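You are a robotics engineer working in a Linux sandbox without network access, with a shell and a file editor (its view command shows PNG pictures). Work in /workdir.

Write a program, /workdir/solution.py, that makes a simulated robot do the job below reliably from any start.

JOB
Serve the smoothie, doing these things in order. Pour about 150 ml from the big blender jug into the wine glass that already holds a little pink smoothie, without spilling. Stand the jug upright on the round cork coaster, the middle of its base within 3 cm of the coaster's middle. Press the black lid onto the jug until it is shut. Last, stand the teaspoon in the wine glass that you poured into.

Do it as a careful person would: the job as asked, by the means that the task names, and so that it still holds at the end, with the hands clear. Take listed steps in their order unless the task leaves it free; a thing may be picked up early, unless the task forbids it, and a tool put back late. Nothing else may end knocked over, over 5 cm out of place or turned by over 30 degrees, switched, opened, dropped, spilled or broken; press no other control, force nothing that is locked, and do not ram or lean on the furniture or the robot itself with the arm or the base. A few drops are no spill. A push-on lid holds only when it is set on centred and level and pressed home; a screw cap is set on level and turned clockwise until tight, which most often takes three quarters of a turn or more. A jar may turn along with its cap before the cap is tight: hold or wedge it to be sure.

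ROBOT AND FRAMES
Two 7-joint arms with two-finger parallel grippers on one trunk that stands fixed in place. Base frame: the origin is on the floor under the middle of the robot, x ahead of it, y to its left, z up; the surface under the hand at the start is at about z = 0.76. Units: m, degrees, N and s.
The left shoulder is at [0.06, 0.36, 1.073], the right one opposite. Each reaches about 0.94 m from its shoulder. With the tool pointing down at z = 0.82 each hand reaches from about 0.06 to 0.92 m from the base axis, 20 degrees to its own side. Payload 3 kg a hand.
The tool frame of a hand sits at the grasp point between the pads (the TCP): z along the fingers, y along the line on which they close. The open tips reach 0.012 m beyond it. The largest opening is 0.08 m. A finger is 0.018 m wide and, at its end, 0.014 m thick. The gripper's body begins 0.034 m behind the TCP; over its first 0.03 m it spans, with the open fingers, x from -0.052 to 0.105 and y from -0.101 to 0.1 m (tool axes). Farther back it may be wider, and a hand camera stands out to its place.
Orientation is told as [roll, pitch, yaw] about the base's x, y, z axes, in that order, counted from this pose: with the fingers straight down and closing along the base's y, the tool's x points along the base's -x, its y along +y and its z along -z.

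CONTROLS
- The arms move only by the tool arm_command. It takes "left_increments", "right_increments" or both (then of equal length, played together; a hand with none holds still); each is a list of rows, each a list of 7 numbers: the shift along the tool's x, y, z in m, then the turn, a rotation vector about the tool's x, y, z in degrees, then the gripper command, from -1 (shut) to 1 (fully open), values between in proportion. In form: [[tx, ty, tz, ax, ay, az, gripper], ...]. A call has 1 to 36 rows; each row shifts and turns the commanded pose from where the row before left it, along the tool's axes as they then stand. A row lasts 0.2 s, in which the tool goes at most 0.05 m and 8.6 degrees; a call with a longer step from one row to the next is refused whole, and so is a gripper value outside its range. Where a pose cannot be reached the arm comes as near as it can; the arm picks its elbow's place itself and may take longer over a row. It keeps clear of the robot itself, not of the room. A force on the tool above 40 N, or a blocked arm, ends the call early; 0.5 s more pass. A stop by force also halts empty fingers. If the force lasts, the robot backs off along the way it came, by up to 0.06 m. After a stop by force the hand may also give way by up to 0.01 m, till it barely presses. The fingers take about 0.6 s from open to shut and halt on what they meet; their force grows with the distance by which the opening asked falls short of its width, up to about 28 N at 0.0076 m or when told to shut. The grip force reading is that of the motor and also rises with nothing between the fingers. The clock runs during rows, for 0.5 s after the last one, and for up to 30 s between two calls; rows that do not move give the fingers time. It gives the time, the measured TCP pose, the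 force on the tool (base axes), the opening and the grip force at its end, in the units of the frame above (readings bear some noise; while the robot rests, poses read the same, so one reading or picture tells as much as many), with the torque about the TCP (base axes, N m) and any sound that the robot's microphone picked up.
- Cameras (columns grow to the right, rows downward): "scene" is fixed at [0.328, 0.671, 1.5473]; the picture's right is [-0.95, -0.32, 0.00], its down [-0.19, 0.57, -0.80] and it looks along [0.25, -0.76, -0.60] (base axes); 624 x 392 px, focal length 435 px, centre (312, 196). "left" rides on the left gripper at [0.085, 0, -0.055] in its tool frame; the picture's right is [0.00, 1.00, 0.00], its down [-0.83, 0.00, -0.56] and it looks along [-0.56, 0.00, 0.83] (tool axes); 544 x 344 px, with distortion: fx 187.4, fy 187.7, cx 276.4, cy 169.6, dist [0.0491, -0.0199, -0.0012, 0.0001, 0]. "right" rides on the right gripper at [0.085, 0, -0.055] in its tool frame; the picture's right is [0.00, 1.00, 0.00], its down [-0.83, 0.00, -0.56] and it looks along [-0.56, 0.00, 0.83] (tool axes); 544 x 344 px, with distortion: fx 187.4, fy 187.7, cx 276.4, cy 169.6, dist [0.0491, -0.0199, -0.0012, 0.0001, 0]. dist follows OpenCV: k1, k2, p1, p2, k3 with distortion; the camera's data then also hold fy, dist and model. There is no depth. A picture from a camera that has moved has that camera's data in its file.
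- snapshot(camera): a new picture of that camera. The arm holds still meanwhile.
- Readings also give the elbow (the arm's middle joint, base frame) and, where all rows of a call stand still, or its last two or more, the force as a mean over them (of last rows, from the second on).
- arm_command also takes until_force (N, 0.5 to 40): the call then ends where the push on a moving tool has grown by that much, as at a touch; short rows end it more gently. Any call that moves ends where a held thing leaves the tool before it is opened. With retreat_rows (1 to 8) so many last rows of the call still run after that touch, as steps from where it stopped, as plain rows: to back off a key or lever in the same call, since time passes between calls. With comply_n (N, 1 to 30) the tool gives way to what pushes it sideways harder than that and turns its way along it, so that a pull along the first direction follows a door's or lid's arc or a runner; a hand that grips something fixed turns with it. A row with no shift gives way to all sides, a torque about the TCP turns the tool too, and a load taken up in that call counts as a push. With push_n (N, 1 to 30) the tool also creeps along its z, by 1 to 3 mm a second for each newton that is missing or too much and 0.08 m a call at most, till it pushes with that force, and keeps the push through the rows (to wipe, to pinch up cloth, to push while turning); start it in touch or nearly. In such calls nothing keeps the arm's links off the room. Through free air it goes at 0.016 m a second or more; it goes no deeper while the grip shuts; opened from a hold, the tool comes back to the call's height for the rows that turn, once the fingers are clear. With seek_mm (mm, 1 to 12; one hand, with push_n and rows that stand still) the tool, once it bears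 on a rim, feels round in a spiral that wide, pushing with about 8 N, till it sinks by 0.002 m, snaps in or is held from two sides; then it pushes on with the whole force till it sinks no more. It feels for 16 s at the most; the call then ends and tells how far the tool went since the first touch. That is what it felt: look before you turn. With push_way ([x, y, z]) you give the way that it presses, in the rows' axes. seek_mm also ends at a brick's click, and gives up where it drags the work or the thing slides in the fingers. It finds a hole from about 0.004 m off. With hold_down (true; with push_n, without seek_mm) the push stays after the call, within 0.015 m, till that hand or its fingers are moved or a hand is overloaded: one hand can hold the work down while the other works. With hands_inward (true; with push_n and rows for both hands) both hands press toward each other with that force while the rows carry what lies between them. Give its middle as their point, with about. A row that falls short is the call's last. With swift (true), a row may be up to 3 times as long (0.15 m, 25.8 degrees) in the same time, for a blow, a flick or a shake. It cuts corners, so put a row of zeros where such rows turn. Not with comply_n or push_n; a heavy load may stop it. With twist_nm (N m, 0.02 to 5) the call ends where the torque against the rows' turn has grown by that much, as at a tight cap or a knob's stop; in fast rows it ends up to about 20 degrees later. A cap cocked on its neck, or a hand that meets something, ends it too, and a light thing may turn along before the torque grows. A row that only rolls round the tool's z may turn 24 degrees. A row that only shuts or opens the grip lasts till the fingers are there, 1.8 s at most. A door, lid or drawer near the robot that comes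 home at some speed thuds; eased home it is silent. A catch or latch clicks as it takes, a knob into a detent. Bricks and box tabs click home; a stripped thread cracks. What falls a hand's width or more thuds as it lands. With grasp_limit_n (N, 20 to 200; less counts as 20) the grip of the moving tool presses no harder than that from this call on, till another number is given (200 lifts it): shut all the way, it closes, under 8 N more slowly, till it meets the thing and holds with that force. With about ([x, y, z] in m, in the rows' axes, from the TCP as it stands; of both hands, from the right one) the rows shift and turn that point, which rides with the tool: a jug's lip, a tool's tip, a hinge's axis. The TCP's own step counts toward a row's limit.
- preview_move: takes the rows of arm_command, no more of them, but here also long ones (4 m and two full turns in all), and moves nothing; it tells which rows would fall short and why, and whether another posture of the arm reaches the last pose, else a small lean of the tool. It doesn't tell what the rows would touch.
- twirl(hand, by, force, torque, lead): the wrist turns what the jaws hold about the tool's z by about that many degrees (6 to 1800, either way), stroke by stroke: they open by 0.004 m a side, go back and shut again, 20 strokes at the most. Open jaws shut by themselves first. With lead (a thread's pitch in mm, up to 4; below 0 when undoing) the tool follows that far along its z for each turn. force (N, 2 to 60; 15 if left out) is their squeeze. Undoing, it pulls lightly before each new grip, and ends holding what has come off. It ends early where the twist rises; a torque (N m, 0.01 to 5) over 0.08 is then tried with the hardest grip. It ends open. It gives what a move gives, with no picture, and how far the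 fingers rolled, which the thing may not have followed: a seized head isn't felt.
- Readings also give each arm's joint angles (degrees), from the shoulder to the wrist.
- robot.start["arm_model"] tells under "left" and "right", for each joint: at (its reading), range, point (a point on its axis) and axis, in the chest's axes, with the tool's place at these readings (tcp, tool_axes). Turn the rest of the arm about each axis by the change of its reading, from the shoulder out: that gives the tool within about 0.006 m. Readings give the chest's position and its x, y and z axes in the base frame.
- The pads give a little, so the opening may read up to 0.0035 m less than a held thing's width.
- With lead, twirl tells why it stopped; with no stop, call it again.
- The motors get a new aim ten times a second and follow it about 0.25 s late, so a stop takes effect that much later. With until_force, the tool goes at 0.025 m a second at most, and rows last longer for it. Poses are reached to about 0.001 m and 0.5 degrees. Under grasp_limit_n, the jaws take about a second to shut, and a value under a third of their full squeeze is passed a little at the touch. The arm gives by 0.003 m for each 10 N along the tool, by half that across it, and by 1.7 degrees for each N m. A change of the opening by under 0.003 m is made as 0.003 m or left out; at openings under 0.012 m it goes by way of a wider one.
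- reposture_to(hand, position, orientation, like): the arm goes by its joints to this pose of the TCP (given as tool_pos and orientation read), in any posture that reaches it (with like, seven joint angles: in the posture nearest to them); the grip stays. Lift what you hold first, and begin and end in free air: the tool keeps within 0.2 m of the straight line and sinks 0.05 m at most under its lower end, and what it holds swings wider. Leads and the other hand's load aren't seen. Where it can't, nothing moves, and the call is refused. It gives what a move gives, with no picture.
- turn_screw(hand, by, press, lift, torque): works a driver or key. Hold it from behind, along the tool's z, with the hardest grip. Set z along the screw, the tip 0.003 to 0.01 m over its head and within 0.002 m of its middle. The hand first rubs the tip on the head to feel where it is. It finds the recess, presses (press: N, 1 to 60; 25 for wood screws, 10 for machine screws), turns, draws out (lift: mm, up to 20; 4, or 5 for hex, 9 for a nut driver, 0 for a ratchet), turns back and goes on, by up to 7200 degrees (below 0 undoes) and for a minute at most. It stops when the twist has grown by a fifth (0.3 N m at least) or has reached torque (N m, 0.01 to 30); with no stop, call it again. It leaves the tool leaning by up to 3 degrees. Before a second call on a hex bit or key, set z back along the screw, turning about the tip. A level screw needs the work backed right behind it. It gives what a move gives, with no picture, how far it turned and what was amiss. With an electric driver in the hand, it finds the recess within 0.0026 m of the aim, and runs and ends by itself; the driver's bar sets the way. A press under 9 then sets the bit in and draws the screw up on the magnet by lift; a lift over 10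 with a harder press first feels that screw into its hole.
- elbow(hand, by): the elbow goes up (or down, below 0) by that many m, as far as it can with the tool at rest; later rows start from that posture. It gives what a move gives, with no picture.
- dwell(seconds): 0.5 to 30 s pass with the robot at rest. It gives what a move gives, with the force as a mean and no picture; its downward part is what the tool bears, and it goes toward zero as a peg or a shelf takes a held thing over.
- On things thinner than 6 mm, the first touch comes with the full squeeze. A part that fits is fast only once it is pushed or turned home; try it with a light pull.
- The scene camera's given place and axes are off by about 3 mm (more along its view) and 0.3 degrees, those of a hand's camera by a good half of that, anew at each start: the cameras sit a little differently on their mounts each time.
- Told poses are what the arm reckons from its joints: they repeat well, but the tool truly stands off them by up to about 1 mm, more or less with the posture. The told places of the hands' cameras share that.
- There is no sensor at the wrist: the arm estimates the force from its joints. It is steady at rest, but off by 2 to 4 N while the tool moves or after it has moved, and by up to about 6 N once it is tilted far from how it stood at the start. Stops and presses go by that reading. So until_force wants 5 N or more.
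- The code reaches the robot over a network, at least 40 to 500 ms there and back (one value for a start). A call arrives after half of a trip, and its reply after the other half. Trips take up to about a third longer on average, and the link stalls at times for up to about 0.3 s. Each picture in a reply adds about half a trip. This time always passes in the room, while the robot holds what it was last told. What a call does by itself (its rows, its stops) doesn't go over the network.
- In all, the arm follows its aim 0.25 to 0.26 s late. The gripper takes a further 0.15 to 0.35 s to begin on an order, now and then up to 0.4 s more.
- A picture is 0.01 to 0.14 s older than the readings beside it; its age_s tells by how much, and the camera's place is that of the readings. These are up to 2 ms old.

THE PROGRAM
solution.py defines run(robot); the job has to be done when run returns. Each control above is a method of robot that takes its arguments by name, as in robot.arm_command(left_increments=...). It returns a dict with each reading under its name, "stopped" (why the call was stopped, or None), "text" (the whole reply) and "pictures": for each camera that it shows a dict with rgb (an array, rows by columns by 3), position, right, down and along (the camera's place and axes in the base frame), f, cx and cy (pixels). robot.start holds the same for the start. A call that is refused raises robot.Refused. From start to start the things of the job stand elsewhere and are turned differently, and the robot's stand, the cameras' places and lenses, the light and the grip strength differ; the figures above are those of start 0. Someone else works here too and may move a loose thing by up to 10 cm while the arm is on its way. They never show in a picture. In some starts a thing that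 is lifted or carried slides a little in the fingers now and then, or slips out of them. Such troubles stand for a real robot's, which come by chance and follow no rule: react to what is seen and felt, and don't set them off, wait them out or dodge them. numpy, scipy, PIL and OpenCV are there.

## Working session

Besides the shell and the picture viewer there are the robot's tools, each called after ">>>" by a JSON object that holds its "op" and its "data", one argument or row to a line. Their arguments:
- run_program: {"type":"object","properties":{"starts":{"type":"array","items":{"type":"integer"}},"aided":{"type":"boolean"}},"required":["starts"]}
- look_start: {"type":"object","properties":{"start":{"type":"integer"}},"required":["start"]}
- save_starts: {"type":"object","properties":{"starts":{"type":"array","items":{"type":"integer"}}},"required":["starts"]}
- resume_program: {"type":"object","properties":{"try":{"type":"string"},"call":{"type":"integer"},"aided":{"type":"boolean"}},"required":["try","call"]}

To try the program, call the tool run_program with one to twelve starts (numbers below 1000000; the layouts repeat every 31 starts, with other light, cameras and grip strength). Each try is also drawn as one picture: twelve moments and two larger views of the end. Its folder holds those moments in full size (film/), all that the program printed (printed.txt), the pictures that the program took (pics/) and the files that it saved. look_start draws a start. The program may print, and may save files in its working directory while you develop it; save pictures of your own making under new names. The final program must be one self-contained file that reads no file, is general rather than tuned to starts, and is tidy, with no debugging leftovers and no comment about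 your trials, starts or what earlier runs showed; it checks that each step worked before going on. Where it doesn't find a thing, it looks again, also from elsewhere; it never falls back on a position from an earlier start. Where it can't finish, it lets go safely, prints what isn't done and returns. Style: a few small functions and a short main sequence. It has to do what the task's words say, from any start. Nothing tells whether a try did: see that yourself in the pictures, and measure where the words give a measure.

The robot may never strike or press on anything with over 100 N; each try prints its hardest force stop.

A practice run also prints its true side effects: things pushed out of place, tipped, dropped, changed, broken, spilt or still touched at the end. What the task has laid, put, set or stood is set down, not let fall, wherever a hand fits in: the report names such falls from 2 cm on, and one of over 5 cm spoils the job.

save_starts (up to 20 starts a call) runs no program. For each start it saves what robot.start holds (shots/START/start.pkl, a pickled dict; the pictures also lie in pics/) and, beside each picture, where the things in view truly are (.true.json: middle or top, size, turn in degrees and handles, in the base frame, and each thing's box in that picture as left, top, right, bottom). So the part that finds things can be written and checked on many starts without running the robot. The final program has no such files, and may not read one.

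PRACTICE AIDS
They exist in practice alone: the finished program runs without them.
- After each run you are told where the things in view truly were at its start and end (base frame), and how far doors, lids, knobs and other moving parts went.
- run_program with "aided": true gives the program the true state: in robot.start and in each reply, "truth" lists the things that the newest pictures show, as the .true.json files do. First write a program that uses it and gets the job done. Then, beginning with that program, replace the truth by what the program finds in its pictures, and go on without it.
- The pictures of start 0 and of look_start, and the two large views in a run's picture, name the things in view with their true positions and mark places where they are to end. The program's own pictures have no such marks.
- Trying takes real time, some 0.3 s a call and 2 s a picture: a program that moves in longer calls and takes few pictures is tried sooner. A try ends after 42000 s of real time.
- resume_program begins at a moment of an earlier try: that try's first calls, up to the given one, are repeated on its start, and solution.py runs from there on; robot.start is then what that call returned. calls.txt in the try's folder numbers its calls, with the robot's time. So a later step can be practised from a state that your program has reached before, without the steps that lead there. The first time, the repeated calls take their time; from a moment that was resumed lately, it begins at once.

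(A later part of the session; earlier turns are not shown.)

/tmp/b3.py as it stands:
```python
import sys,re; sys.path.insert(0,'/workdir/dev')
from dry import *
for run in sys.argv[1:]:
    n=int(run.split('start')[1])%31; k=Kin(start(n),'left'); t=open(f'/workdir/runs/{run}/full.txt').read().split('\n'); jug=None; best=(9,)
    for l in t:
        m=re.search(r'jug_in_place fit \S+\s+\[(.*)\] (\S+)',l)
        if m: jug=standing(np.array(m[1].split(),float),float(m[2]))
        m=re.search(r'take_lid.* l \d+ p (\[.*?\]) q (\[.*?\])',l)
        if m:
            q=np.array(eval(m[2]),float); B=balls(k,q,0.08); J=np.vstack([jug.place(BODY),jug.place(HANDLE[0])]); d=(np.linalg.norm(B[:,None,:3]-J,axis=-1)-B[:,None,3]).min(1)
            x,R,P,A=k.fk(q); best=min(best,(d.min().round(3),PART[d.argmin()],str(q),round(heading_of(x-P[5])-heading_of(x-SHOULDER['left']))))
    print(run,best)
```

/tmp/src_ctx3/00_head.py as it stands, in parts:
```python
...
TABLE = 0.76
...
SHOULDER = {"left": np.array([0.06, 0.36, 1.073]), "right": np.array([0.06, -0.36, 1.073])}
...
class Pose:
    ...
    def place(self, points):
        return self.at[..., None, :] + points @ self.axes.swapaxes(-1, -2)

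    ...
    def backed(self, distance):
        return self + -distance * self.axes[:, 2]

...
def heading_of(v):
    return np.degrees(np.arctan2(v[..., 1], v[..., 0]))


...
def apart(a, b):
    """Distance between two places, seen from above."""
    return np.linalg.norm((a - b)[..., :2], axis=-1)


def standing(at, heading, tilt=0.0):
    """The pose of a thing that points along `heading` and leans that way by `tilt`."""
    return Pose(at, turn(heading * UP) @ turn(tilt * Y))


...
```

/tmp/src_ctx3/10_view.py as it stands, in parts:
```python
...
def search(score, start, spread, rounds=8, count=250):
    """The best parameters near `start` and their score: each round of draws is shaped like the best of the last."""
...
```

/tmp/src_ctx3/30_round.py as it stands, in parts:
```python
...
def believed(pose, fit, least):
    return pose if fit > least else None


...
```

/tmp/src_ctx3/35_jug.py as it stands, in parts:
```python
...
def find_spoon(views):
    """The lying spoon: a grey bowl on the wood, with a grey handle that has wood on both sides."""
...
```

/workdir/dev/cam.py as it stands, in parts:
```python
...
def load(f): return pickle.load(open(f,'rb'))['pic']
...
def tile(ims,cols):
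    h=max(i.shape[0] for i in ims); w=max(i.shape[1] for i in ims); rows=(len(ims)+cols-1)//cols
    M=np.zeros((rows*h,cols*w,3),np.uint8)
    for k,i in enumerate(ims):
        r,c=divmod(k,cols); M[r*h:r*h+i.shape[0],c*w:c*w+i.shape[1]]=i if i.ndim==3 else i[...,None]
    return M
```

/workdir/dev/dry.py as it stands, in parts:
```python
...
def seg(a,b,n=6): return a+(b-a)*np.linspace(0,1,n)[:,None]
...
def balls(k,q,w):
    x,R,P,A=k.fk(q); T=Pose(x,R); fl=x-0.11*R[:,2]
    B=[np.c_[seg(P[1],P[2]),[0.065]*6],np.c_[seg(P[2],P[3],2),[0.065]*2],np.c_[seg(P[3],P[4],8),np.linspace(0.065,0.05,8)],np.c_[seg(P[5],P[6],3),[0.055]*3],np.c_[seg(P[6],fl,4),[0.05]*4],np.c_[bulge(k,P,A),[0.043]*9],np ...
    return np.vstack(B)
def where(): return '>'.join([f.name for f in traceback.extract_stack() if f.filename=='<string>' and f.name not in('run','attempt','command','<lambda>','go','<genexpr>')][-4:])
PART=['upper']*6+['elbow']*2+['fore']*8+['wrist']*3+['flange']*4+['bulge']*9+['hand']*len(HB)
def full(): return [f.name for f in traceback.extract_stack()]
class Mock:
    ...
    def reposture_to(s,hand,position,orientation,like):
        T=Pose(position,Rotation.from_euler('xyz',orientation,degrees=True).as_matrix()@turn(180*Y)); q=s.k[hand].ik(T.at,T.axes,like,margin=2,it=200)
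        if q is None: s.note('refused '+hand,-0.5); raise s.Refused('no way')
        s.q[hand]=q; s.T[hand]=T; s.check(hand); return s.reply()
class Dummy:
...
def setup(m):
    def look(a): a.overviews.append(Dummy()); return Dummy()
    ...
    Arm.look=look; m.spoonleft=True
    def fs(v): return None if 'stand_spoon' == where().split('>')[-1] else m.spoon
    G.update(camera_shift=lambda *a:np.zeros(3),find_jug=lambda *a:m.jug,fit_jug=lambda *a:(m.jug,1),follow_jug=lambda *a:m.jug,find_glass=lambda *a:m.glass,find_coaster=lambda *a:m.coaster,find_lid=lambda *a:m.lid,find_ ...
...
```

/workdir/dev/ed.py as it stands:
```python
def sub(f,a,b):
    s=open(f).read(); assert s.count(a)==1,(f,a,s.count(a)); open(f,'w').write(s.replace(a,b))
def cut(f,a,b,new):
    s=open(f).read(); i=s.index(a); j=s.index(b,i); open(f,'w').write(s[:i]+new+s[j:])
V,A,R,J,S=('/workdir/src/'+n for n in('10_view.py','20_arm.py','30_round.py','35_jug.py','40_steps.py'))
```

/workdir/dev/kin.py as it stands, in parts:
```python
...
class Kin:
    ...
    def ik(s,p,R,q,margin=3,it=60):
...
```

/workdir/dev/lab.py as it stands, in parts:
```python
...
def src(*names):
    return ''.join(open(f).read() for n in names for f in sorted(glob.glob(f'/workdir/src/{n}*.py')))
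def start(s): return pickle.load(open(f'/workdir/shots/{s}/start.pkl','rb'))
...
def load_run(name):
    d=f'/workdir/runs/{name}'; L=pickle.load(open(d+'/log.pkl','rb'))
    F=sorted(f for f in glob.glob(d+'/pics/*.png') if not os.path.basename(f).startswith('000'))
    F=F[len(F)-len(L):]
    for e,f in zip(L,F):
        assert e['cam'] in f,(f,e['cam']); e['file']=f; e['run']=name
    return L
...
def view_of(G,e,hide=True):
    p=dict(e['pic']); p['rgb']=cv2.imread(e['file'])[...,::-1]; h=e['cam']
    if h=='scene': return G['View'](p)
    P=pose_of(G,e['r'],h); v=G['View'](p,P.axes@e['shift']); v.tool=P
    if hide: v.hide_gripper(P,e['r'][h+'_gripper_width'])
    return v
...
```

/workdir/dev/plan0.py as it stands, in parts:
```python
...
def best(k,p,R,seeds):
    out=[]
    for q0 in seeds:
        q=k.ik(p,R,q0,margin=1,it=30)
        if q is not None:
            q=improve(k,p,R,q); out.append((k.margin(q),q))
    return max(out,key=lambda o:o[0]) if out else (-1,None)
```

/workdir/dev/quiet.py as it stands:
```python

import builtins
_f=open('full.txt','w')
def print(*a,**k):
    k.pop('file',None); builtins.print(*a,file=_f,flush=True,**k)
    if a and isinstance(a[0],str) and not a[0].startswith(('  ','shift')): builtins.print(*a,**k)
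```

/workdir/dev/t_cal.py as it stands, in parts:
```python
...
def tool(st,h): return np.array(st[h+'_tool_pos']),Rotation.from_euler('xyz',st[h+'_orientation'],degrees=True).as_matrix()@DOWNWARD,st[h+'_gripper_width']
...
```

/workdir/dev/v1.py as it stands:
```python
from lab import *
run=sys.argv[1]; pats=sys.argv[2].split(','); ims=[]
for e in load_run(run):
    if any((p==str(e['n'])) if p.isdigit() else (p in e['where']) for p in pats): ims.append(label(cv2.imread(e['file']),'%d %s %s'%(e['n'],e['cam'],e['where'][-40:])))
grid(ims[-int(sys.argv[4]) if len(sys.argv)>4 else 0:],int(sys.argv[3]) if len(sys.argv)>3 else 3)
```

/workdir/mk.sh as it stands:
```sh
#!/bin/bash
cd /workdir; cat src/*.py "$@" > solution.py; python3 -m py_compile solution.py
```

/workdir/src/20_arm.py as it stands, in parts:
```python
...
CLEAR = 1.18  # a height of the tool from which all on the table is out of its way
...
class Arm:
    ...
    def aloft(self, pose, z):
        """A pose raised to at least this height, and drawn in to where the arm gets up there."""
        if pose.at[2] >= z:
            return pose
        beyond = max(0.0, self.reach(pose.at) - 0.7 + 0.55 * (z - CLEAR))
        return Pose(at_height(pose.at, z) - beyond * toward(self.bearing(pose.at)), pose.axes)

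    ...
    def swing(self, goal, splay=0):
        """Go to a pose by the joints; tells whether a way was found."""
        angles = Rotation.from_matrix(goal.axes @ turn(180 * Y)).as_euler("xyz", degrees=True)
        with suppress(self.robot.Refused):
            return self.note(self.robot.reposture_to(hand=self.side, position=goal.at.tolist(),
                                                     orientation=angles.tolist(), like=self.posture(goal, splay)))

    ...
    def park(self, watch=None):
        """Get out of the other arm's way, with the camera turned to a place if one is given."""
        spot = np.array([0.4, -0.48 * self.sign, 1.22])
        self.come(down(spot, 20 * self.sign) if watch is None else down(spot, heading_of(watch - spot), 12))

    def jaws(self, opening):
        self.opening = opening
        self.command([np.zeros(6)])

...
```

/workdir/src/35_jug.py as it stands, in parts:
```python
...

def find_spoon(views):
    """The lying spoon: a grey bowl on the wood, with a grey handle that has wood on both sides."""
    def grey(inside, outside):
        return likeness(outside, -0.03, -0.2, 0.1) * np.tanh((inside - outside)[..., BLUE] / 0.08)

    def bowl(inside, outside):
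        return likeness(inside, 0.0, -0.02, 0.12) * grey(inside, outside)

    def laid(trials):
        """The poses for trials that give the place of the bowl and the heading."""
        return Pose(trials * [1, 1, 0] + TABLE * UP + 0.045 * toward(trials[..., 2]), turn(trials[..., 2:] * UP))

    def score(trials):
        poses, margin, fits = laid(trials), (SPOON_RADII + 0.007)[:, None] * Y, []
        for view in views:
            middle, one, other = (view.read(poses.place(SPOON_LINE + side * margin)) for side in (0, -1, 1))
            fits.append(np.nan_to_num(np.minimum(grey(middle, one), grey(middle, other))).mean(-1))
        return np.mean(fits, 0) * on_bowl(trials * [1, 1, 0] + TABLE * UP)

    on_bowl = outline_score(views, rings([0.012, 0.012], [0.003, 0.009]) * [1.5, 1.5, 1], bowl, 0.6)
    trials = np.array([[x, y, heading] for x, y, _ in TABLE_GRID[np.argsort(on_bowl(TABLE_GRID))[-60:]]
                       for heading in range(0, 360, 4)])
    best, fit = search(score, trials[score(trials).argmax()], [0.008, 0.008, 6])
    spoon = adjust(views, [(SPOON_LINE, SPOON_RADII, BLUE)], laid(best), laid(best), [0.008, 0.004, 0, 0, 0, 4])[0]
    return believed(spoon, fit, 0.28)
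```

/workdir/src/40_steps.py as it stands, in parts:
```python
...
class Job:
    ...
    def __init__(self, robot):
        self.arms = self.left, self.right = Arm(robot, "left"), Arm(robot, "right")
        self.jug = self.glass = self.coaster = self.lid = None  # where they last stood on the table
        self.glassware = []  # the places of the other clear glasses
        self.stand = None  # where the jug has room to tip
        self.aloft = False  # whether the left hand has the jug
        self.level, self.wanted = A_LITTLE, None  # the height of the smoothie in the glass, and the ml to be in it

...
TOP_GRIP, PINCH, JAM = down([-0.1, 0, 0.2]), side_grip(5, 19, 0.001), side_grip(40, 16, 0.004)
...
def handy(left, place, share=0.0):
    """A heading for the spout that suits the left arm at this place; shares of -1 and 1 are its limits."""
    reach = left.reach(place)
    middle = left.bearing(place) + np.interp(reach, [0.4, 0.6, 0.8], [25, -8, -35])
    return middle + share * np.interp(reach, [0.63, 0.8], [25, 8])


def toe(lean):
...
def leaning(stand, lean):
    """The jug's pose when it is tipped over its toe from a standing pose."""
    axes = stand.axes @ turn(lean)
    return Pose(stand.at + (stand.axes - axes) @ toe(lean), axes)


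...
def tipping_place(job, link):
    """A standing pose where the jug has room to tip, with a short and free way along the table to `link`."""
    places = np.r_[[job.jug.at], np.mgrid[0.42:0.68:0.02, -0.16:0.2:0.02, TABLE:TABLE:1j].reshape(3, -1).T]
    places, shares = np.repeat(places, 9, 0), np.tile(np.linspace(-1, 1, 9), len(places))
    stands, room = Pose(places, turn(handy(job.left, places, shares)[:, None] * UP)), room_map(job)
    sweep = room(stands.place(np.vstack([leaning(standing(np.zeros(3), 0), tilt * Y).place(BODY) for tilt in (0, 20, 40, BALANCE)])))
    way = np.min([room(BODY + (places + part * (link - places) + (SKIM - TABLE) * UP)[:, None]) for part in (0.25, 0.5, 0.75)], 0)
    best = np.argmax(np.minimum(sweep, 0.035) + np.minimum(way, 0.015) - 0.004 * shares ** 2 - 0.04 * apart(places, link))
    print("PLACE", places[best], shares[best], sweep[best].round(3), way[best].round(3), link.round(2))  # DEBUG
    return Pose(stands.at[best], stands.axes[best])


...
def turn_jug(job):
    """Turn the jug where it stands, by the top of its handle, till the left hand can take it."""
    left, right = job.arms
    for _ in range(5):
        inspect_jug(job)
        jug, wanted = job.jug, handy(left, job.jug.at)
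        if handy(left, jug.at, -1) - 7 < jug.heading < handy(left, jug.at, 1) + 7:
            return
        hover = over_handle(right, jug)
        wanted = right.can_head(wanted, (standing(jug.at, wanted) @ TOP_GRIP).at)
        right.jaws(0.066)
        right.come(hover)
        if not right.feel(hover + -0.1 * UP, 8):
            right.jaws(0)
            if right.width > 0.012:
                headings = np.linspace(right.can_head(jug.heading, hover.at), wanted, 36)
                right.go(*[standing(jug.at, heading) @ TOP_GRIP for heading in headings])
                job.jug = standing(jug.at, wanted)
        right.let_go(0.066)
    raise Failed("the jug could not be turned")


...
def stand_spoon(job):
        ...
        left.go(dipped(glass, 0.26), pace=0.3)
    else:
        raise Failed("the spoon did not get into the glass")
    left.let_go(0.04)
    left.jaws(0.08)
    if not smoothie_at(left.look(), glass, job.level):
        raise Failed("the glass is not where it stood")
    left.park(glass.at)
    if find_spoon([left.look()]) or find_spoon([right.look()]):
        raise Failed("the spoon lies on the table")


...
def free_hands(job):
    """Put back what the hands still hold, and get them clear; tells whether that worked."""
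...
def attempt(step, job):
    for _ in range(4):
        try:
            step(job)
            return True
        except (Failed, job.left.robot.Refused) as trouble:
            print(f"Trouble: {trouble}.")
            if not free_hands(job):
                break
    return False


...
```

```bash
cd /workdir/dev; export OMP_NUM_THREADS=1; cat > /tmp/b4.py <<'E'
import sys,re; sys.path.insert(0,'/workdir/dev')
from dry import *
st=start(0); kl,kr=Kin(st,'left'),Kin(st,'right')
def rb(qr):
    B=balls(kr,np.array(qr,float),0.06); return np.vstack([B,np.c_[seg(np.array([0.06,-0.36,0.8]),np.array([0.06,-0.36,1.03]),6),[0.065]*6]])
P2=PART+['base']*6
def gap(ql,qr):
    a,b=balls(kl,np.array(ql,float),0.06),rb(qr); d=np.linalg.norm(a[:,None,:3]-b[:,:3],axis=-1)-a[:,None,3]-b[:,3]; i,j=np.unravel_index(d.argmin(),d.shape)
    return d.min().round(3),PART[i],P2[j],a[i,:3].round(2),b[j,:3].round(2)
qr=[-26.2,-33.6,0.3,128.9,11.4,88.4,-109.1]
if __name__=='__main__':
  print('stuck',gap([50.8,12.4,35.2,113.4,-67.1,128.6,-40.6],qr)); print('jam',gap([72,47,8,99,-53,122,16],qr),gap([73,18,10,103,-65,136,-10],qr))
  for f in sorted(glob.glob('/workdir/runs/05[0-5]*/full.txt')):
    q={'l':None,'r':None}; best=(9,)
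    for l in open(f):
        m=re.search(r'^ +\d+ \S+ (\S+) ([lr]) \d+ p (\[.*?\]) q (\[.*?\])',l)
        if m:
            q[m[2]]=eval(m[4])
            if q['l'] and q['r'] and 'spoon' not in m[1]:
                g=gap(q['l'],q['r'])
                if g[0]<best[0]: best=(*g[:3],m[1][-40:],m[3],q['l'])
    print(f.split('/')[-2],*best)
E
python3 /tmp/b4.py
```

```text
stuck (np.float64(0.11), 'wrist', 'upper', array([ 0.12, -0.14,  1.22]), array([-0.  , -0.33,  1.18]))
jam (np.float64(0.077), 'wrist', 'base', array([ 0.17, -0.2 ,  0.96]), array([ 0.06, -0.36,  0.94])) (np.float64(0.09), 'wrist', 'upper', array([ 0.14, -0.18,  1.22]), array([-0.  , -0.33,  1.18]))
050_start65 0.034 wrist hand ug>inspect_jug>park>come>rise>go>command [0.4362, 0.0901, 1.1804] [57, 5, 6, 122, -74, 120, -4]
050_start70 0.032 wrist hand ug>inspect_jug>park>come>rise>go>command [0.3334, 0.0536, 1.1807] [49, 7, 28, 121, -66, 133, 3]
051_start129 -0.003 wrist hand attempt>free_hands>let_go>jaws>command [0.3509, -0.1077, 1.1388] [134, 40, -70, 119, -36, 114, -8]
051_start136 -0.01 wrist hand attempt>free_hands>let_go>go>command [0.238, -0.001, 1.146] [91, 18, -6, 108, -48, 139, 8]
051_start139 0.084 wrist hand ug>inspect_jug>park>come>rise>go>command [0.4705, 0.0799, 1.1806] [59, 4, 2, 126, -85, 111, -3]
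051_start151 0.154 hand elbow mpt>free_hands>park>come>rise>go>command [0.3359, 0.0387, 1.1809] [66, -17, 13, 144, -80, 98, -14]
052_start160 0.102 hand hand attempt>shut_jug>sight_rim>come>swing [0.4677, 0.136, 1.1801] [22, -17, 6, 121, 2, 76, 27]
052_start163 0.112 hand hand attempt>shut_jug>sight_rim>come>swing [0.4776, 0.061, 1.1794] [30, -9, 5, 113, 1, 76, 35]
052_start167 0.105 hand hand tempt>shut_jug>park>come>rise>go>command [0.4024, 0.0616, 1.1802] [5, -23, 31, 123, 12, 77, 31]
052_start182 0.104 hand hand tempt>shut_jug>sight_rim>come>go>command [0.5885, 0.1185, 1.0966] [19, 5, 6, 109, -1, 66, 25]
053_start191 0.102 hand hand tempt>shut_jug>sight_rim>come>go>command [0.4669, 0.1415, 1.0953] [22, -16, 6, 132, 2, 64, 27]
053_start206 0.099 hand hand attempt>shut_jug>sight_rim>come>swing [0.4456, 0.1585, 1.1804] [3, -24, 21, 126, 9, 77, 20]
053_start208 0.104 hand hand tempt>shut_jug>sight_rim>come>go>command [0.5586, 0.1193, 1.0953] [22, 0, 4, 115, 0, 65, 26]
053_start211 0.089 hand hand tempt>shut_jug>sight_rim>come>go>command [0.7044, 0.1148, 1.0965] [20, 25, 2, 80, -1, 75, 21]
055_start217 0.112 wrist upper _tipped>grasp_jug>come>ease>feel>command [0.3045, -0.0268, 1.1624] [51, 12, 35, 114, -67, 128, -40]
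055_start218 0.096 hand hand t_jug>take_lid>park>come>rise>go>command [0.6374, 0.1661, 1.1801] [21, 8, -2, 92, 0, 80, 18]
055_start221 0.098 hand hand attempt>shut_jug>sight_rim>come>swing [0.4023, 0.0046, 1.1795] [39, -12, 7, 116, 1, 76, 45]
055_start223 0.099 hand hand tempt>shut_jug>sight_rim>come>go>command [0.4287, 0.0612, 1.096] [31, -14, 8, 130, 2, 63, 37]
055_start224 0.103 hand hand attempt>shut_jug>sight_rim>come>swing [0.4967, 0.0745, 1.1798] [28, -7, 5, 111, 1, 77, 32]
055_start226 0.07 bulge bulge inspect_jug>close_in>approach>come>swing [0.4485, 0.2221, 1.1797] [-18, -36, -1, 130, 0, 85, -39]
```

```bash
cd /workdir; cat > dev/x25.py <<'E'


def run(robot):
    import pickle
    left, right = Arm(robot, "left"), Arm(robot, "right")
    right.park(np.array([0.5, -0.02, 0.76]))
    left.park()
    left.jaws(0.06)
    out = []
    for name, grip in (("pinch", PINCH), ("jam", JAM)):
        for i, x in enumerate((0.40, 0.44, 0.48, 0.53, 0.6)):
            for j, y in enumerate((-0.24, -0.16, -0.08, 0, 0.08, 0.16)[::(-1) ** i]):
                for share in (-1.28, -0.64, 0, 0.64, 1.28)[::(-1) ** j]:
                    at = np.array([x, y, TABLE])
                    jug = standing(at, handy(left, at, share))
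                    goal = (jug @ grip).backed(0.07)
                    r = left.swing(left.aloft(goal, CLEAR))
                    if not r:
                        out.append((name, x, y, share, None, "refused"))
                        continue
                    way = [goal, jug @ grip] + ([leaning(jug, t * Y) @ grip for t in (14, 28, 42, 55)] if name == "pinch" else [])
                    rows = left.rows(way, 1)
                    p = robot.preview_move(left_increments=[[*map(float, row), 0.5] for row in rows[:36]])
                    out.append((name, x, y, share, r["left_joint angles"], p["text"], len(rows)))
        left.park()
    pickle.dump(out, open("map.pkl", "wb"))
E
./mk.sh dev/x25.py
```

```text
(no output)
```

>>> {"op": "run_program", "data": {
  "starts": [217],
  "aided": true
}}

```text
start 217: the program ran to its end; ended at 453 s after 584 calls; force stops 0; side effects: none; picture: runs/057_start217/film.png
truly, at the start (base frame, m): blender jug middle [0.57, -0.131, 0.873], turned 90.0 degrees; wine glass middle [0.845, 0.037, 0.86], turned 122.0 degrees; coaster middle [0.566, 0.064, 0.763], turned -50.0 degrees; teaspoon middle [0.408, -0.171, 0.767], turned 164.0 degrees; wine glass middle [0.675, -0.295, 0.86], turned -90.0 degrees
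truly, at the end (base frame, m): blender jug middle [0.57, -0.131, 0.873], turned 90.0 degrees; wine glass middle [0.845, 0.037, 0.86], turned 122.0 degrees; coaster middle [0.566, 0.064, 0.763], turned -50.0 degrees; teaspoon middle [0.408, -0.171, 0.767], turned 164.0 degrees
```

```bash
cd /workdir; cat > dev/m1.py <<'E'
import pickle,re,sys,collections
M=pickle.load(open(sys.argv[1],'rb')); C=collections.Counter()
def code(t):
    if t=='refused': return 'REF '
    m=re.search(r'row (\d+): ([^;]*);',t)
    if not m: C[t[:60]]+=1; return ' .  '
    C[m[2]]+=1
    return ('A' if 'other arm' in m[2] else 'J' if 'joint' in m[2] else 'R' if 'reach' in m[2] else 'S')+'%-3s'%m[1]
D={(m[0],m[1],m[2],m[3]):code(m[5]) for m in M}; xs,ys,ss=(sorted({k[i] for k in D}) for i in(1,2,3))
for n in sorted({k[0] for k in D}):
    print(n,'shares',ss); print('      ',*['y=%-*s'%(4*len(ss)-1,y) for y in ys])
    for x in xs: print('%.2f'%x,'|',*[''.join(D.get((n,x,y,s),'    ') for s in ss)+'|' for y in ys])
print(C)
E
python3 dev/m1.py runs/057_start217/map.pkl
```

```text
jam shares [-1.28, -0.64, 0, 0.64, 1.28]
       y=-0.24               y=-0.16               y=-0.08               y=0                   y=0.08                y=0.16               
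0.40 |  .   .   .   .  REF |  .   .   .  A2  REF |  .   .   .  A1  REF |  .   .   .  REF REF |  .   .   .  A2  REF |  .   .   .   .   .  |
0.44 |  .   .   .   .  REF |  .   .   .  A2  REF |  .   .   .  A1  REF |  .   .   .  A1  REF |  .   .   .   .   .  |  .   .   .   .   .  |
0.48 |  .   .   .   .  A1  |  .   .   .   .  REF |  .   .   .  A2  A1  |  .   .   .   .  REF |  .   .   .   .   .  |  .   .   .   .   .  |
0.53 |  .   .   .   .   .  |  .   .   .   .  A1  |  .   .   .   .  A3  |  .   .   .   .   .  |  .   .   .   .   .  |  .   .   .   .   .  |
0.60 |  .   .   .   .   .  |  .   .   .   .   .  |  .   .   .   .   .  |  .   .   .   .   .  |  .   .   .   .   .  |  .   .   .   .   .  |
pinch shares [-1.28, -0.64, 0, 0.64, 1.28]
       y=-0.24               y=-0.16               y=-0.08               y=0                   y=0.08                y=0.16               
0.40 |  .  A16 A15 A13 REF |  .   .  A16 A14 REF |  .   .   .  A2  REF |  .   .   .  A1  REF |  .   .   .  A2  REF |  .   .   .   .   .  |
0.44 |  .   .   .   .  A1  |  .   .   .   .  REF |  .   .   .  A2  REF |  .   .   .  A1  A1  |  .   .   .   .   .  |  .   .   .   .   .  |
0.48 |  .   .   .   .  A1  |  .   .   .   .  REF |  .   .   .   .  REF |  .   .   .   .  A3  | S3   .   .   .   .  |  .   .   .   .   .  |
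0.53 |  .   .   .   .   .  |  .   .   .   .  A2  |  .   .   .   .  A2  |  .   .   .   .   .  |  .   .   .   .   .  |  .   .   .   .   .  |
0.60 |  .   .   .   .   .  |  .   .   .   .   .  |  .   .   .   .   .  |  .   .   .   .   .  |  .   .   .   .   .  |  .   .   .   .   .  |
Counter({'every row is in reach': 251, 'the arm would meet the other arm': 27, "the arm would meet the robot's body": 1})
```

```bash
cd /workdir/dev; export OMP_NUM_THREADS=1; cat > /tmp/b5.py <<'E'
import sys,re; sys.path.insert(0,'/workdir/dev')
from dry import *
from scipy.optimize import minimize
M=pickle.load(open('/workdir/runs/057_start217/map.pkl','rb'))
class L: 
    bearing=lambda s,p: heading_of(p-SHOULDER['left']); reach=lambda s,p: apart(p,SHOULDER['left'])
l=L(); rows=[]
for n,x,y,s,q,t,*_ in M:
    at=np.array([x,y,TABLE]); m=re.search(r'row (\d+): the arm would meet the other',t); bad=t=='refused' or bool(m and int(m[1])<8)
    T=(standing(at,handy(l,at,s))@(PINCH if n=='pinch' else JAM)).backed(0.07); rows.append((T.at,T.axes[:,2],bad,n,x,y,s))
A=np.array([r[0] for r in rows]); Z=np.array([r[1] for r in rows]); B=np.array([r[2] for r in rows]); res=[]
for b in np.arange(0.18,0.32,0.01):
  for cx in np.arange(0.0,0.14,0.01):
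    for cy in np.arange(-0.4,-0.24,0.01):
      d=apart(A-b*Z,np.array([cx,cy,0])); res.append((d[~B].min()-d[B].max(),b,cx,cy,d[~B].min(),d[B].max()))
res.sort(reverse=True); print(np.round(res[:4],3))
_,b,cx,cy,lo,hi=res[0]; thr=max(lo,hi)
for x in(0.38,0.40,0.42,0.44,0.46,0.48,0.5,0.53,0.56,0.6):
    out=[]
    for y in np.arange(-0.24,0.17,0.04):
        at=np.array([x,y,TABLE]); lim=99
        for o in range(-20,45):
            T=(standing(at,handy(l,at,0)+o)@PINCH).backed(0.07)
            if apart(T.at-b*T.axes[:,2],np.array([cx,cy,0]))<thr: lim=o; break
        out.append(lim)
    print(x,out)
for n in range(31): m=Mock(n); print(n,m.jug.at[:2].round(2),end='; ')
E
python3 /tmp/b5.py
```

```text
[[ 0.007  0.22   0.1   -0.38   0.222  0.215]
 [ 0.006  0.22   0.1   -0.39   0.232  0.225]
 [ 0.005  0.23   0.09  -0.4    0.235  0.23 ]
 [ 0.005  0.22   0.1   -0.4    0.24   0.235]]
0.38 [17, 17, 18, 17, 15, 14, 12, 12, 12, 99, 99]
0.4 [16, 16, 17, 16, 15, 14, 13, 12, 14, 99, 99]
0.42 [15, 16, 16, 16, 15, 14, 13, 14, 17, 99, 99]
0.44 [15, 16, 16, 16, 15, 15, 14, 16, 99, 99, 99]
0.46 [16, 16, 16, 16, 16, 16, 16, 19, 99, 99, 99]
0.48 [16, 16, 17, 17, 17, 18, 19, 24, 99, 99, 99]
0.5 [17, 17, 18, 18, 19, 20, 22, 99, 99, 99, 99]
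0.53 [20, 20, 20, 21, 22, 25, 99, 99, 99, 99, 99]
0.56 [23, 23, 24, 25, 27, 99, 99, 99, 99, 99, 99]
0.6 [28, 29, 31, 35, 99, 99, 99, 99, 99, 99, 99]
0 [ 0.57 -0.1 ]; 1 [0.7 0. ]; 2 [ 0.65 -0.02]; 3 [0.62 0.03]; 4 [ 0.57 -0.05]; 5 [0.63 0.12]; 6 [ 0.55 -0.17]; 7 [ 0.62 -0.1 ]; 8 [ 0.59 -0.08]; 9 [ 0.53 -0.01]; 10 [ 0.55 -0.21]; 11 [0.64 0.08]; 12 [ 0.48 -0.1 ]; 13 [ 0.65 -0.04]; 14 [ 0.66 -0.06]; 15 [ 0.4  -0.16]; 16 [ 0.54 -0.25]; 17 [ 0.62 -0.05]; 18 [ 0.6 -0.1]; 19 [ 0.64 -0.06]; 20 [0.57 0.  ]; 21 [ 0.62 -0.05]; 22 [ 0.65 -0.05]; 23 [0.57 0.1 ]; 24 [ 0.6  -0.17]; 25 [0.54 0.07]; 26 [ 0.63 -0.06]; 27 [ 0.47 -0.11]; 28 [0.64 0.01]; 29 [0.6  0.02]; 30 [ 0.62 -0.05]; 
```

```bash
cd /workdir/dev; export OMP_NUM_THREADS=1; python3 - <<'E'
import sys; sys.path.insert(0,'/workdir/dev')
from ed import *
sub(S,'''    """A heading for the spout that suits the left arm at this place; shares of -1 and 1 are its limits."""
    reach = left.reach(place)
    middle = left.bearing(place) + np.interp(reach, [0.4, 0.6, 0.8], [25, -8, -35])
    return middle + share * np.interp(reach, [0.63, 0.8], [25, 8])
''','''    """A heading for the spout that suits the left arm at this place; shares of -1 and 1 are its limits."""
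    reach = left.reach(place)
    middle = left.bearing(place) + np.interp(reach, [0.4, 0.6, 0.8], [25, -8, -35])
    most = np.interp(place[..., 0], [0.46, 0.6], [4, 18])  # beyond this the wrist meets the right shoulder
    return middle + np.minimum(share * np.interp(reach, [0.63, 0.8], [25, 8]), most)
''')
sub(S,'''    places = np.r_[[job.jug.at], np.mgrid[0.42:0.68:0.02, -0.16:0.2:0.02, TABLE:TABLE:1j].reshape(3, -1).T]
    places, shares = np.repeat(places, 9, 0), np.tile(np.linspace(-1, 1, 9), len(places))
''','''    places = np.r_[[job.jug.at], np.mgrid[0.44:0.68:0.02, -0.16:0.2:0.02, TABLE:TABLE:1j].reshape(3, -1).T]
    places = places[places[:, 0] > 0.43]
    places, shares = np.repeat(places, 9, 0), np.tile(np.linspace(-1, 1, 9) * job.leeway, len(places))
''')
sub(S,'''        if handy(left, jug.at, -1) - 7 < jug.heading < handy(left, jug.at, 1) + 7:''','''        if handy(left, jug.at, -job.leeway) - 7 < jug.heading < handy(left, jug.at, job.leeway) + 7:''')
sub(S,'''        self.aloft = False  # whether''','''        self.leeway = 1.0  # how much of the range of handy headings is used: less after each trouble
        self.aloft = False  # whether''')
sub(S,'''            if not free_hands(job):
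                break
''','''            if not free_hands(job):
                break
            job.stand, job.leeway = None, job.leeway / 2
''')
E
cat > p21.py <<'E'
from lab import *
G={}; exec(src('00','10','20','30','35','40'),G); globals().update({k:v for k,v in G.items() if not k.startswith('__')})
G['believed']=lambda p,f,l:(p,f); rows=[]
for run in sorted(os.path.basename(d) for d in glob.glob('/workdir/runs/05[0-5]_*') if os.path.exists(d+'/log.pkl')):
    try: L=load_run(run)
    except Exception as e: print(run,e); continue
    out=[]
    for e in L:
        w=e['where']
        if 'take_spoon' in w or (w.endswith('stand_spoon') and e['r'][e['cam']+'_tool_pos'][2]>1.2):
            v=view_of(G,e); p,f=find_spoon([v]); t=[t for t in e['pic']['truth'] or [] if t['name']=='teaspoon' and t['centre'][2]<0.78]
            ok=bool(t) and apart(p.at,np.array(t[0]['centre']))<0.02
            out.append(('%.2f'%f)+('c' if v.tool.at[2]<1 else '')+('' if ok else 'X' if t else 'n'))
    print(run,*out)
E
python3 p21.py; python3 v1.py 055_start218 242,246 2
```

```text
050_start65 0.77 0.85c 0.06n 0.05n
050_start70
051_start129
051_start136
051_start139 0.69 0.83c 0.08n 0.07n
051_start151
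052_start160
052_start163 0.83 0.60c 0.72 0.55c 0.07n 0.10n
052_start167 0.75 0.74c 0.07n 0.09n
052_start182 0.67 0.75c 0.06n 0.09n
053_start191 0.72 0.35c 0.72 0.36c 0.06n 0.05n
053_start206 0.53 0.53c 0.06n 0.07n
053_start208 0.58 0.77c 0.05n 0.06n
053_start211 0.57 0.67c 0.22n 0.20n
055_start217
055_start218 0.47 0.79c 0.28n 0.19n 0.27n 0.17n 0.15n 0.06n 0.16n 0.05n 0.19n 0.27n 0.02n 0.16n 0.06n 0.17n 0.04n 0.16n 0.25n 0.17n 0.15n 0.06n 0.16n 0.04n
055_start221 0.62 0.80c 0.08n 0.06n
055_start223 0.60 0.82c 0.07n 0.06n
055_start224 0.47 0.59c 0.05n 0.06n
055_start226 0.73 0.48c 0.08n 0.05n
```

View /workdir/v/a.png

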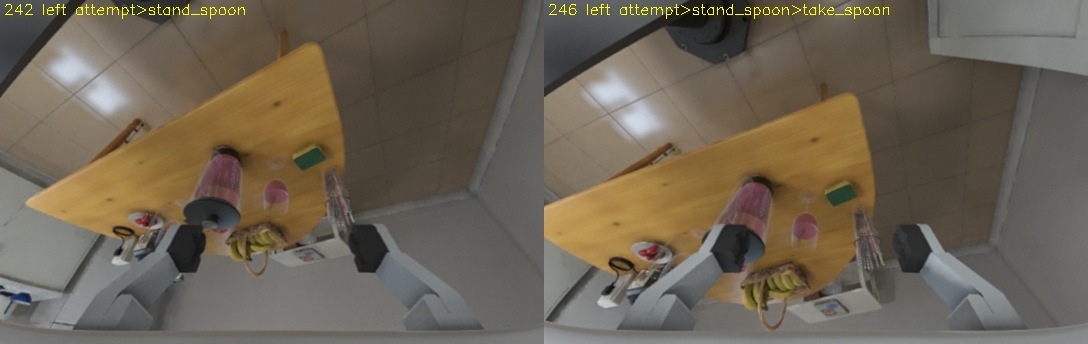

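```bash
cd /workdir/dev; export OMP_NUM_THREADS=1; python3 - <<'E'
import sys; sys.path.insert(0,'/workdir/dev')
from ed import *
sub(J,"def find_spoon(views):","def find_spoon(views, least=0.28):")
sub(J,"believed(spoon, fit, 0.28)","believed(spoon, fit, least)")
sub(S,"    if find_spoon([left.look()]) or find_spoon([right.look()]):","    if any(find_spoon([arm.look()], 0.42) for arm in job.arms):")
D='/workdir/dev/dry.py'
sub(D,"def fs(v): return None if 'stand_spoon' == where().split('>')[-1] else m.spoon","def fs(v,least=None): return None if least else m.spoon")
sub(D,"np.c_[seg(P[5],P[6],3),[0.055]*3],np.c_[seg(P[6],fl,4),[0.05]*4]","np.c_[seg(P[5],x-0.21*R[:,2],3),[0.048]*3],np.c_[seg(x-0.25*R[:,2],fl,4),[0.046]*4]")
E
python3 dry.py 'range(0,31)' | cut -c1-150 | grep -B1 "^  \|Trouble\|Not"; ls -ld --time-style=full-iso ../runs/055*/film.png ../runs/053*/film.png | cut -c30-
```

```text
== | 1 | SPOON skew 1 Tru
     jug-hand     0.010 come_beside_jug>come>ease>feel
     jug-hand     0.013 stand_spoon>feel
     jug-hand     0.013 stand_spoon>let_go>jaws
== | 2 | SPOON skew 35 Tr
     jug-hand     0.010 come_beside_jug>come>ease>feel
     jug-hand     0.010 stand_spoon>hand_over_spoon>come>rise
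--
== | 5 | SPOON skew -11 T
     jug-bulge    -0.030 shut_jug>take_lid>ease>feel
     jug-bulge    -0.030 shut_jug>take_lid>take>jaws
     jug-bulge    0.007 shut_jug>come>rise
== | 6 | SPOON skew -34 T
     jug-bulge    -0.031 shut_jug>take_lid>ease>feel
     jug-bulge    -0.031 shut_jug>take_lid>take>jaws
     jug-bulge    0.009 shut_jug>come>rise
== | 7 | SPOON skew 1 Tru
     jug-straws   0.007 pour>carry
     jug-straws   0.007 pour>pour_dashes>dash
--
== | 9 | SPOON skew -5 Tr
     jug-bulge    -0.006 shut_jug>take_lid>ease>feel
     jug-bulge    -0.006 shut_jug>take_lid>take>jaws
     jug-bulge    0.015 shut_jug>come>rise
--
== | 12 | SPOON skew 1 Tru
     jug-bulge    -0.032 shut_jug>take_lid>ease>feel
     jug-bulge    -0.032 shut_jug>take_lid>take>jaws
     jug-bulge    0.008 shut_jug>come>rise
== | 13 | SPOON skew -6 Tr
     jug-bulge    -0.024 shut_jug>take_lid>ease>feel
     jug-bulge    -0.024 shut_jug>take_lid>take>jaws
     jug-bulge    0.007 shut_jug>come>rise
== | 14 | SPOON skew 0 Tru
     jug-hand     -0.005 stand_spoon>feel
     jug-hand     -0.005 stand_spoon>let_go>jaws
     jug-hand     0.005 stand_spoon>let_go
== | 15 | SPOON skew 5 Tru
     right-empty  0.013 come_beside_jug>come>ease>feel
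     right-empty  0.013 take_spoon>come>ease>feel
     right-empty  0.013 stand_spoon>take_spoon>feel
     right-empty  0.013 stand_spoon>take_spoon>take>jaws
     right-empty  0.013 stand_spoon>hand_over_spoon>come>rise
     jug-hand     -0.005 stand_spoon>feel
     jug-hand     -0.005 stand_spoon>let_go>jaws
     jug-hand     0.009 stand_spoon>let_go
== | 16 | SPOON skew -1 Tr
     arms         0.056 pour>pick_up_tipped>carry_over>carry
     arms         0.057 close_in>approach>park>come
--
== | 19 | SPOON skew -1 Tr
     jug-bulge    -0.021 shut_jug>take_lid>ease>feel
     jug-bulge    -0.021 shut_jug>take_lid>take>jaws
     jug-bulge    0.013 shut_jug>come>rise
== | 20 | SPOON skew -1 Tr
     jug-hand     0.012 come_beside_jug>come>ease>feel
     jug-bulge    -0.026 shut_jug>take_lid>ease>feel
     jug-bulge    -0.026 shut_jug>take_lid>take>jaws
     jug-bulge    0.008 shut_jug>come>rise
== | 21 | SPOON skew 9 Tru
     jug-straws   0.000 pour>carry
     jug-straws   0.000 pour>pour_dashes>dash
     jug-straws   0.006 stand_jug>put_down>carry_over>carry
== | 22 | SPOON skew 0 Tru
     jug-bulge    -0.019 shut_jug>take_lid>ease>feel
     jug-bulge    -0.019 shut_jug>take_lid>take>jaws
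     jug-bulge    0.017 shut_jug>come>rise
--
== | 24 | SPOON skew 1 Tru
     jug-bulge    -0.018 shut_jug>take_lid>ease>feel
     jug-bulge    -0.018 shut_jug>take_lid>take>jaws
     jug-bulge    0.016 shut_jug>come>rise
== | 25 | SPOON skew 0 Tru
     jug-hand     0.002 stand_spoon>feel
     jug-hand     0.002 stand_spoon>let_go>jaws
     jug-hand     0.010 stand_spoon>let_go
== | 26 | SPOON skew -1 Tr
     jug-hand     0.005 stand_spoon>feel
     jug-hand     0.005 stand_spoon>let_go>jaws
== | 27 | SPOON skew -9 Tr
     jug-hand     0.006 come_beside_jug>come>ease>feel
     jug-hand     0.011 shut_jug>take_lid
     jug-hand     0.011 shut_jug>take_lid>ease>feel
894 1970-01-01 00:00:00.000000000 +0000 ../runs/053_start191/film.png
349 1970-01-01 00:00:00.000000000 +0000 ../runs/053_start206/film.png
415 1970-01-01 00:00:00.000000000 +0000 ../runs/053_start208/film.png
204 1970-01-01 00:00:00.000000000 +0000 ../runs/053_start211/film.png
318 1970-01-01 00:00:00.000000000 +0000 ../runs/055_start217/film.png
632 1970-01-01 00:00:00.000000000 +0000 ../runs/055_start218/film.png
991 1970-01-01 00:00:00.000000000 +0000 ../runs/055_start221/film.png
301 1970-01-01 00:00:00.000000000 +0000 ../runs/055_start223/film.png
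940 1970-01-01 00:00:00.000000000 +0000 ../runs/055_start224/film.png
923 1970-01-01 00:00:00.000000000 +0000 ../runs/055_start226/film.png
```

```bash
cd /workdir/dev; export OMP_NUM_THREADS=1; for r in 218 221 223 224 226; do echo == $r; grep -h "take_lid.*\(come_beside_jug>come>swing\|take>jaws\)\|take_lid>go" ../runs/055_start$r/full.txt | sed 's/.* l [0-9]* p/p/' | cut -c1-75; done; python3 /tmp/b3.py 055_start218 055_start221 055_start223 055_start224 055_start226; grep -h "take_spoon.*\(come_beside_jug>come>swing\|take>jaws\)" ../runs/055*/full.txt | sed 's/.* r [0-9]* p/p/' | cut -c1-95; python3 - <<'E'
import sys; sys.path.insert(0,'/workdir/dev')
from ed import *
sub('/workdir/dev/dry.py',"q=s.k[hand].ik(T.at,T.axes,like,margin=2,it=200)","like=np.array(like,float); like[[0,2]]+=np.array([1,-1])*0.4*like[2]*(like[2]>0); q=s.k[hand].ik(T.at,T.axes,like,margin=2,it=200)")
E
python3 dry.py '[2,5,6,9,11,12,13,19,20,22,24]' | cut -c1-150 | grep -B1 "^  \|Trouble\|Not"
```

```text
== 218
p [0.5784, 0.3501, 1.1797] q [0, -8, 1, 111, 0, 77, -17] F [-0.2, 0.4, -0.8
p [0.5773, 0.3524, 0.8752] q [0, 13, 1, 134, 0, 32, -17] F [1.7, -0.2, 0.7]
p [0.5781, 0.3522, 0.7954] q [0, 25, 1, 133, 0, 22, -17] F [1.1, -0.6, 0.4]
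== 221
p [0.476, 0.3032, 1.1799] q [-19, -28, 22, 128, 10, 78, -2] F [1.2, -0.7, 0
p [0.4763, 0.3028, 0.8757] q [-20, 0, 27, 153, 1, 26, 7] F [0.7, 0.0, 1.2] 
p [0.476, 0.3033, 0.7955] q [-16, 16, 19, 151, -20, 14, 22] F [-1.1, -2.3, 
== 223
p [0.4757, 0.2517, 1.18] q [-25, -29, 32, 126, 15, 79, -8] F [0.7, 0.3, 1.3
p [0.4752, 0.2507, 0.8758] q [-29, 2, 43, 151, -4, 27, 9] F [0.2, -0.2, 0.5
p [0.4761, 0.2532, 0.7937] q [-21, 20, 29, 148, -33, 18, 29] F [0.7, 1.1, 0
== 224
p [0.5295, 0.2537, 1.1797] q [-38, -21, 44, 118, 15, 78, 33] F [-2.3, 0.6, 
p [0.5251, 0.2486, 0.8748] q [-38, 13, 49, 141, -20, 32, 60] F [-1.1, 1.0, 
p [0.5265, 0.2501, 0.7947] q [-26, 26, 34, 138, -37, 24, 73] F [-1.7, 2.5, 
== 226
p [0.4777, 0.3519, 1.1798] q [-34, -30, 29, 128, 14, 79, -12] F [-0.5, 0.5,
p [0.4764, 0.3517, 0.8748] q [-38, 0, 39, 153, 0, 27, 1] F [0.5, 0.9, 2.6] 
p [0.4761, 0.3525, 0.7949] q [-31, 17, 26, 151, -29, 16, 22] F [0.2, 0.1, 2
055_start218 (np.float64(0.035), 'hand', '[  0.  12.   1. 134.   0.  34. -17.]', 0)
055_start221 (np.float64(0.134), 'hand', '[-19.  -2.  27. 153.   3.  29.   5.]', 1)
055_start223 (np.float64(0.023), 'hand', '[-29.  -1.  44. 151.   1.  30.   5.]', 1)
055_start224 (np.float64(0.036), 'hand', '[-38.  13.  49. 141. -20.  32.  60.]', -13)
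055_start226 (np.float64(0.063), 'bulge', '[-31.  17.  26. 151. -29.  16.  22.]', -21)
p [0.6035, -0.3074, 1.1801] q [3, -3, 2, 106, 0, 77, 24] F [-1.3, 0.7, -0.3] w 0.05 0.0  
p [0.6036, -0.3076, 0.7731] q [4, 31, 2, 126, -2, 23, 22] F [-1.3, 0.5, 1.3] w 0.0053 38.7  
p [0.5542, -0.2571, 1.1791] q [10, -10, 1, 114, 0, 76, 45] F [-0.4, -0.5, 0.2] w 0.05 0.0  
p [0.551, -0.2584, 0.7737] q [10, 26, 1, 135, -2, 18, 43] F [-0.1, -0.4, 0.7] w 0.0056 27.2  
p [0.5674, -0.3951, 1.1802] q [-5, -10, 1, 113, 0, 76, -43] F [-0.3, -1.1, 2.1] w 0.05 0.0  
p [0.564, -0.3987, 0.7735] q [-5, 27, 1, 134, 0, 19, -43] F [-2.6, 1.6, 2.1] w 0.0022 31.3  
p [0.4591, -0.1525, 1.18] q [20, -20, 7, 124, 2, 76, 43] F [-2.7, -1.0, 0.0] w 0.0502 0.2  
p [0.4552, -0.1516, 0.7731] q [21, 22, 5, 146, -8, 13, 46] F [-2.0, 0.0, 0.7] w 0.005 42.4  
p [0.5174, -0.3391, 1.1803] q [21, -20, -16, 122, -5, 76, -194] F [-0.4, -0.9, 1.0] w 0.0502 0.
p [0.5183, -0.3371, 0.7725] q [18, 24, -12, 143, 19, 15, -179] F [-2.0, -1.5, 2.1] w 0.002 38.9
== | 2 | SPOON skew 35 Tr
     jug-hand     0.010 come_beside_jug>come>ease>feel
     jug-hand     0.010 stand_spoon>hand_over_spoon>come>rise
== | 5 | SPOON skew -11 T
     jug-bulge    0.017 shut_jug>take_lid>ease>feel
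     jug-bulge    0.017 shut_jug>take_lid>take>jaws
     jug-bulge    0.026 shut_jug>come>rise
--
== | 20 | SPOON skew -1 Tr
     jug-hand     0.012 come_beside_jug>come>ease>feel
```

```bash
cd /workdir; ./mk.sh dev/log.py dev/quiet.py
```

```text
(no output)
```

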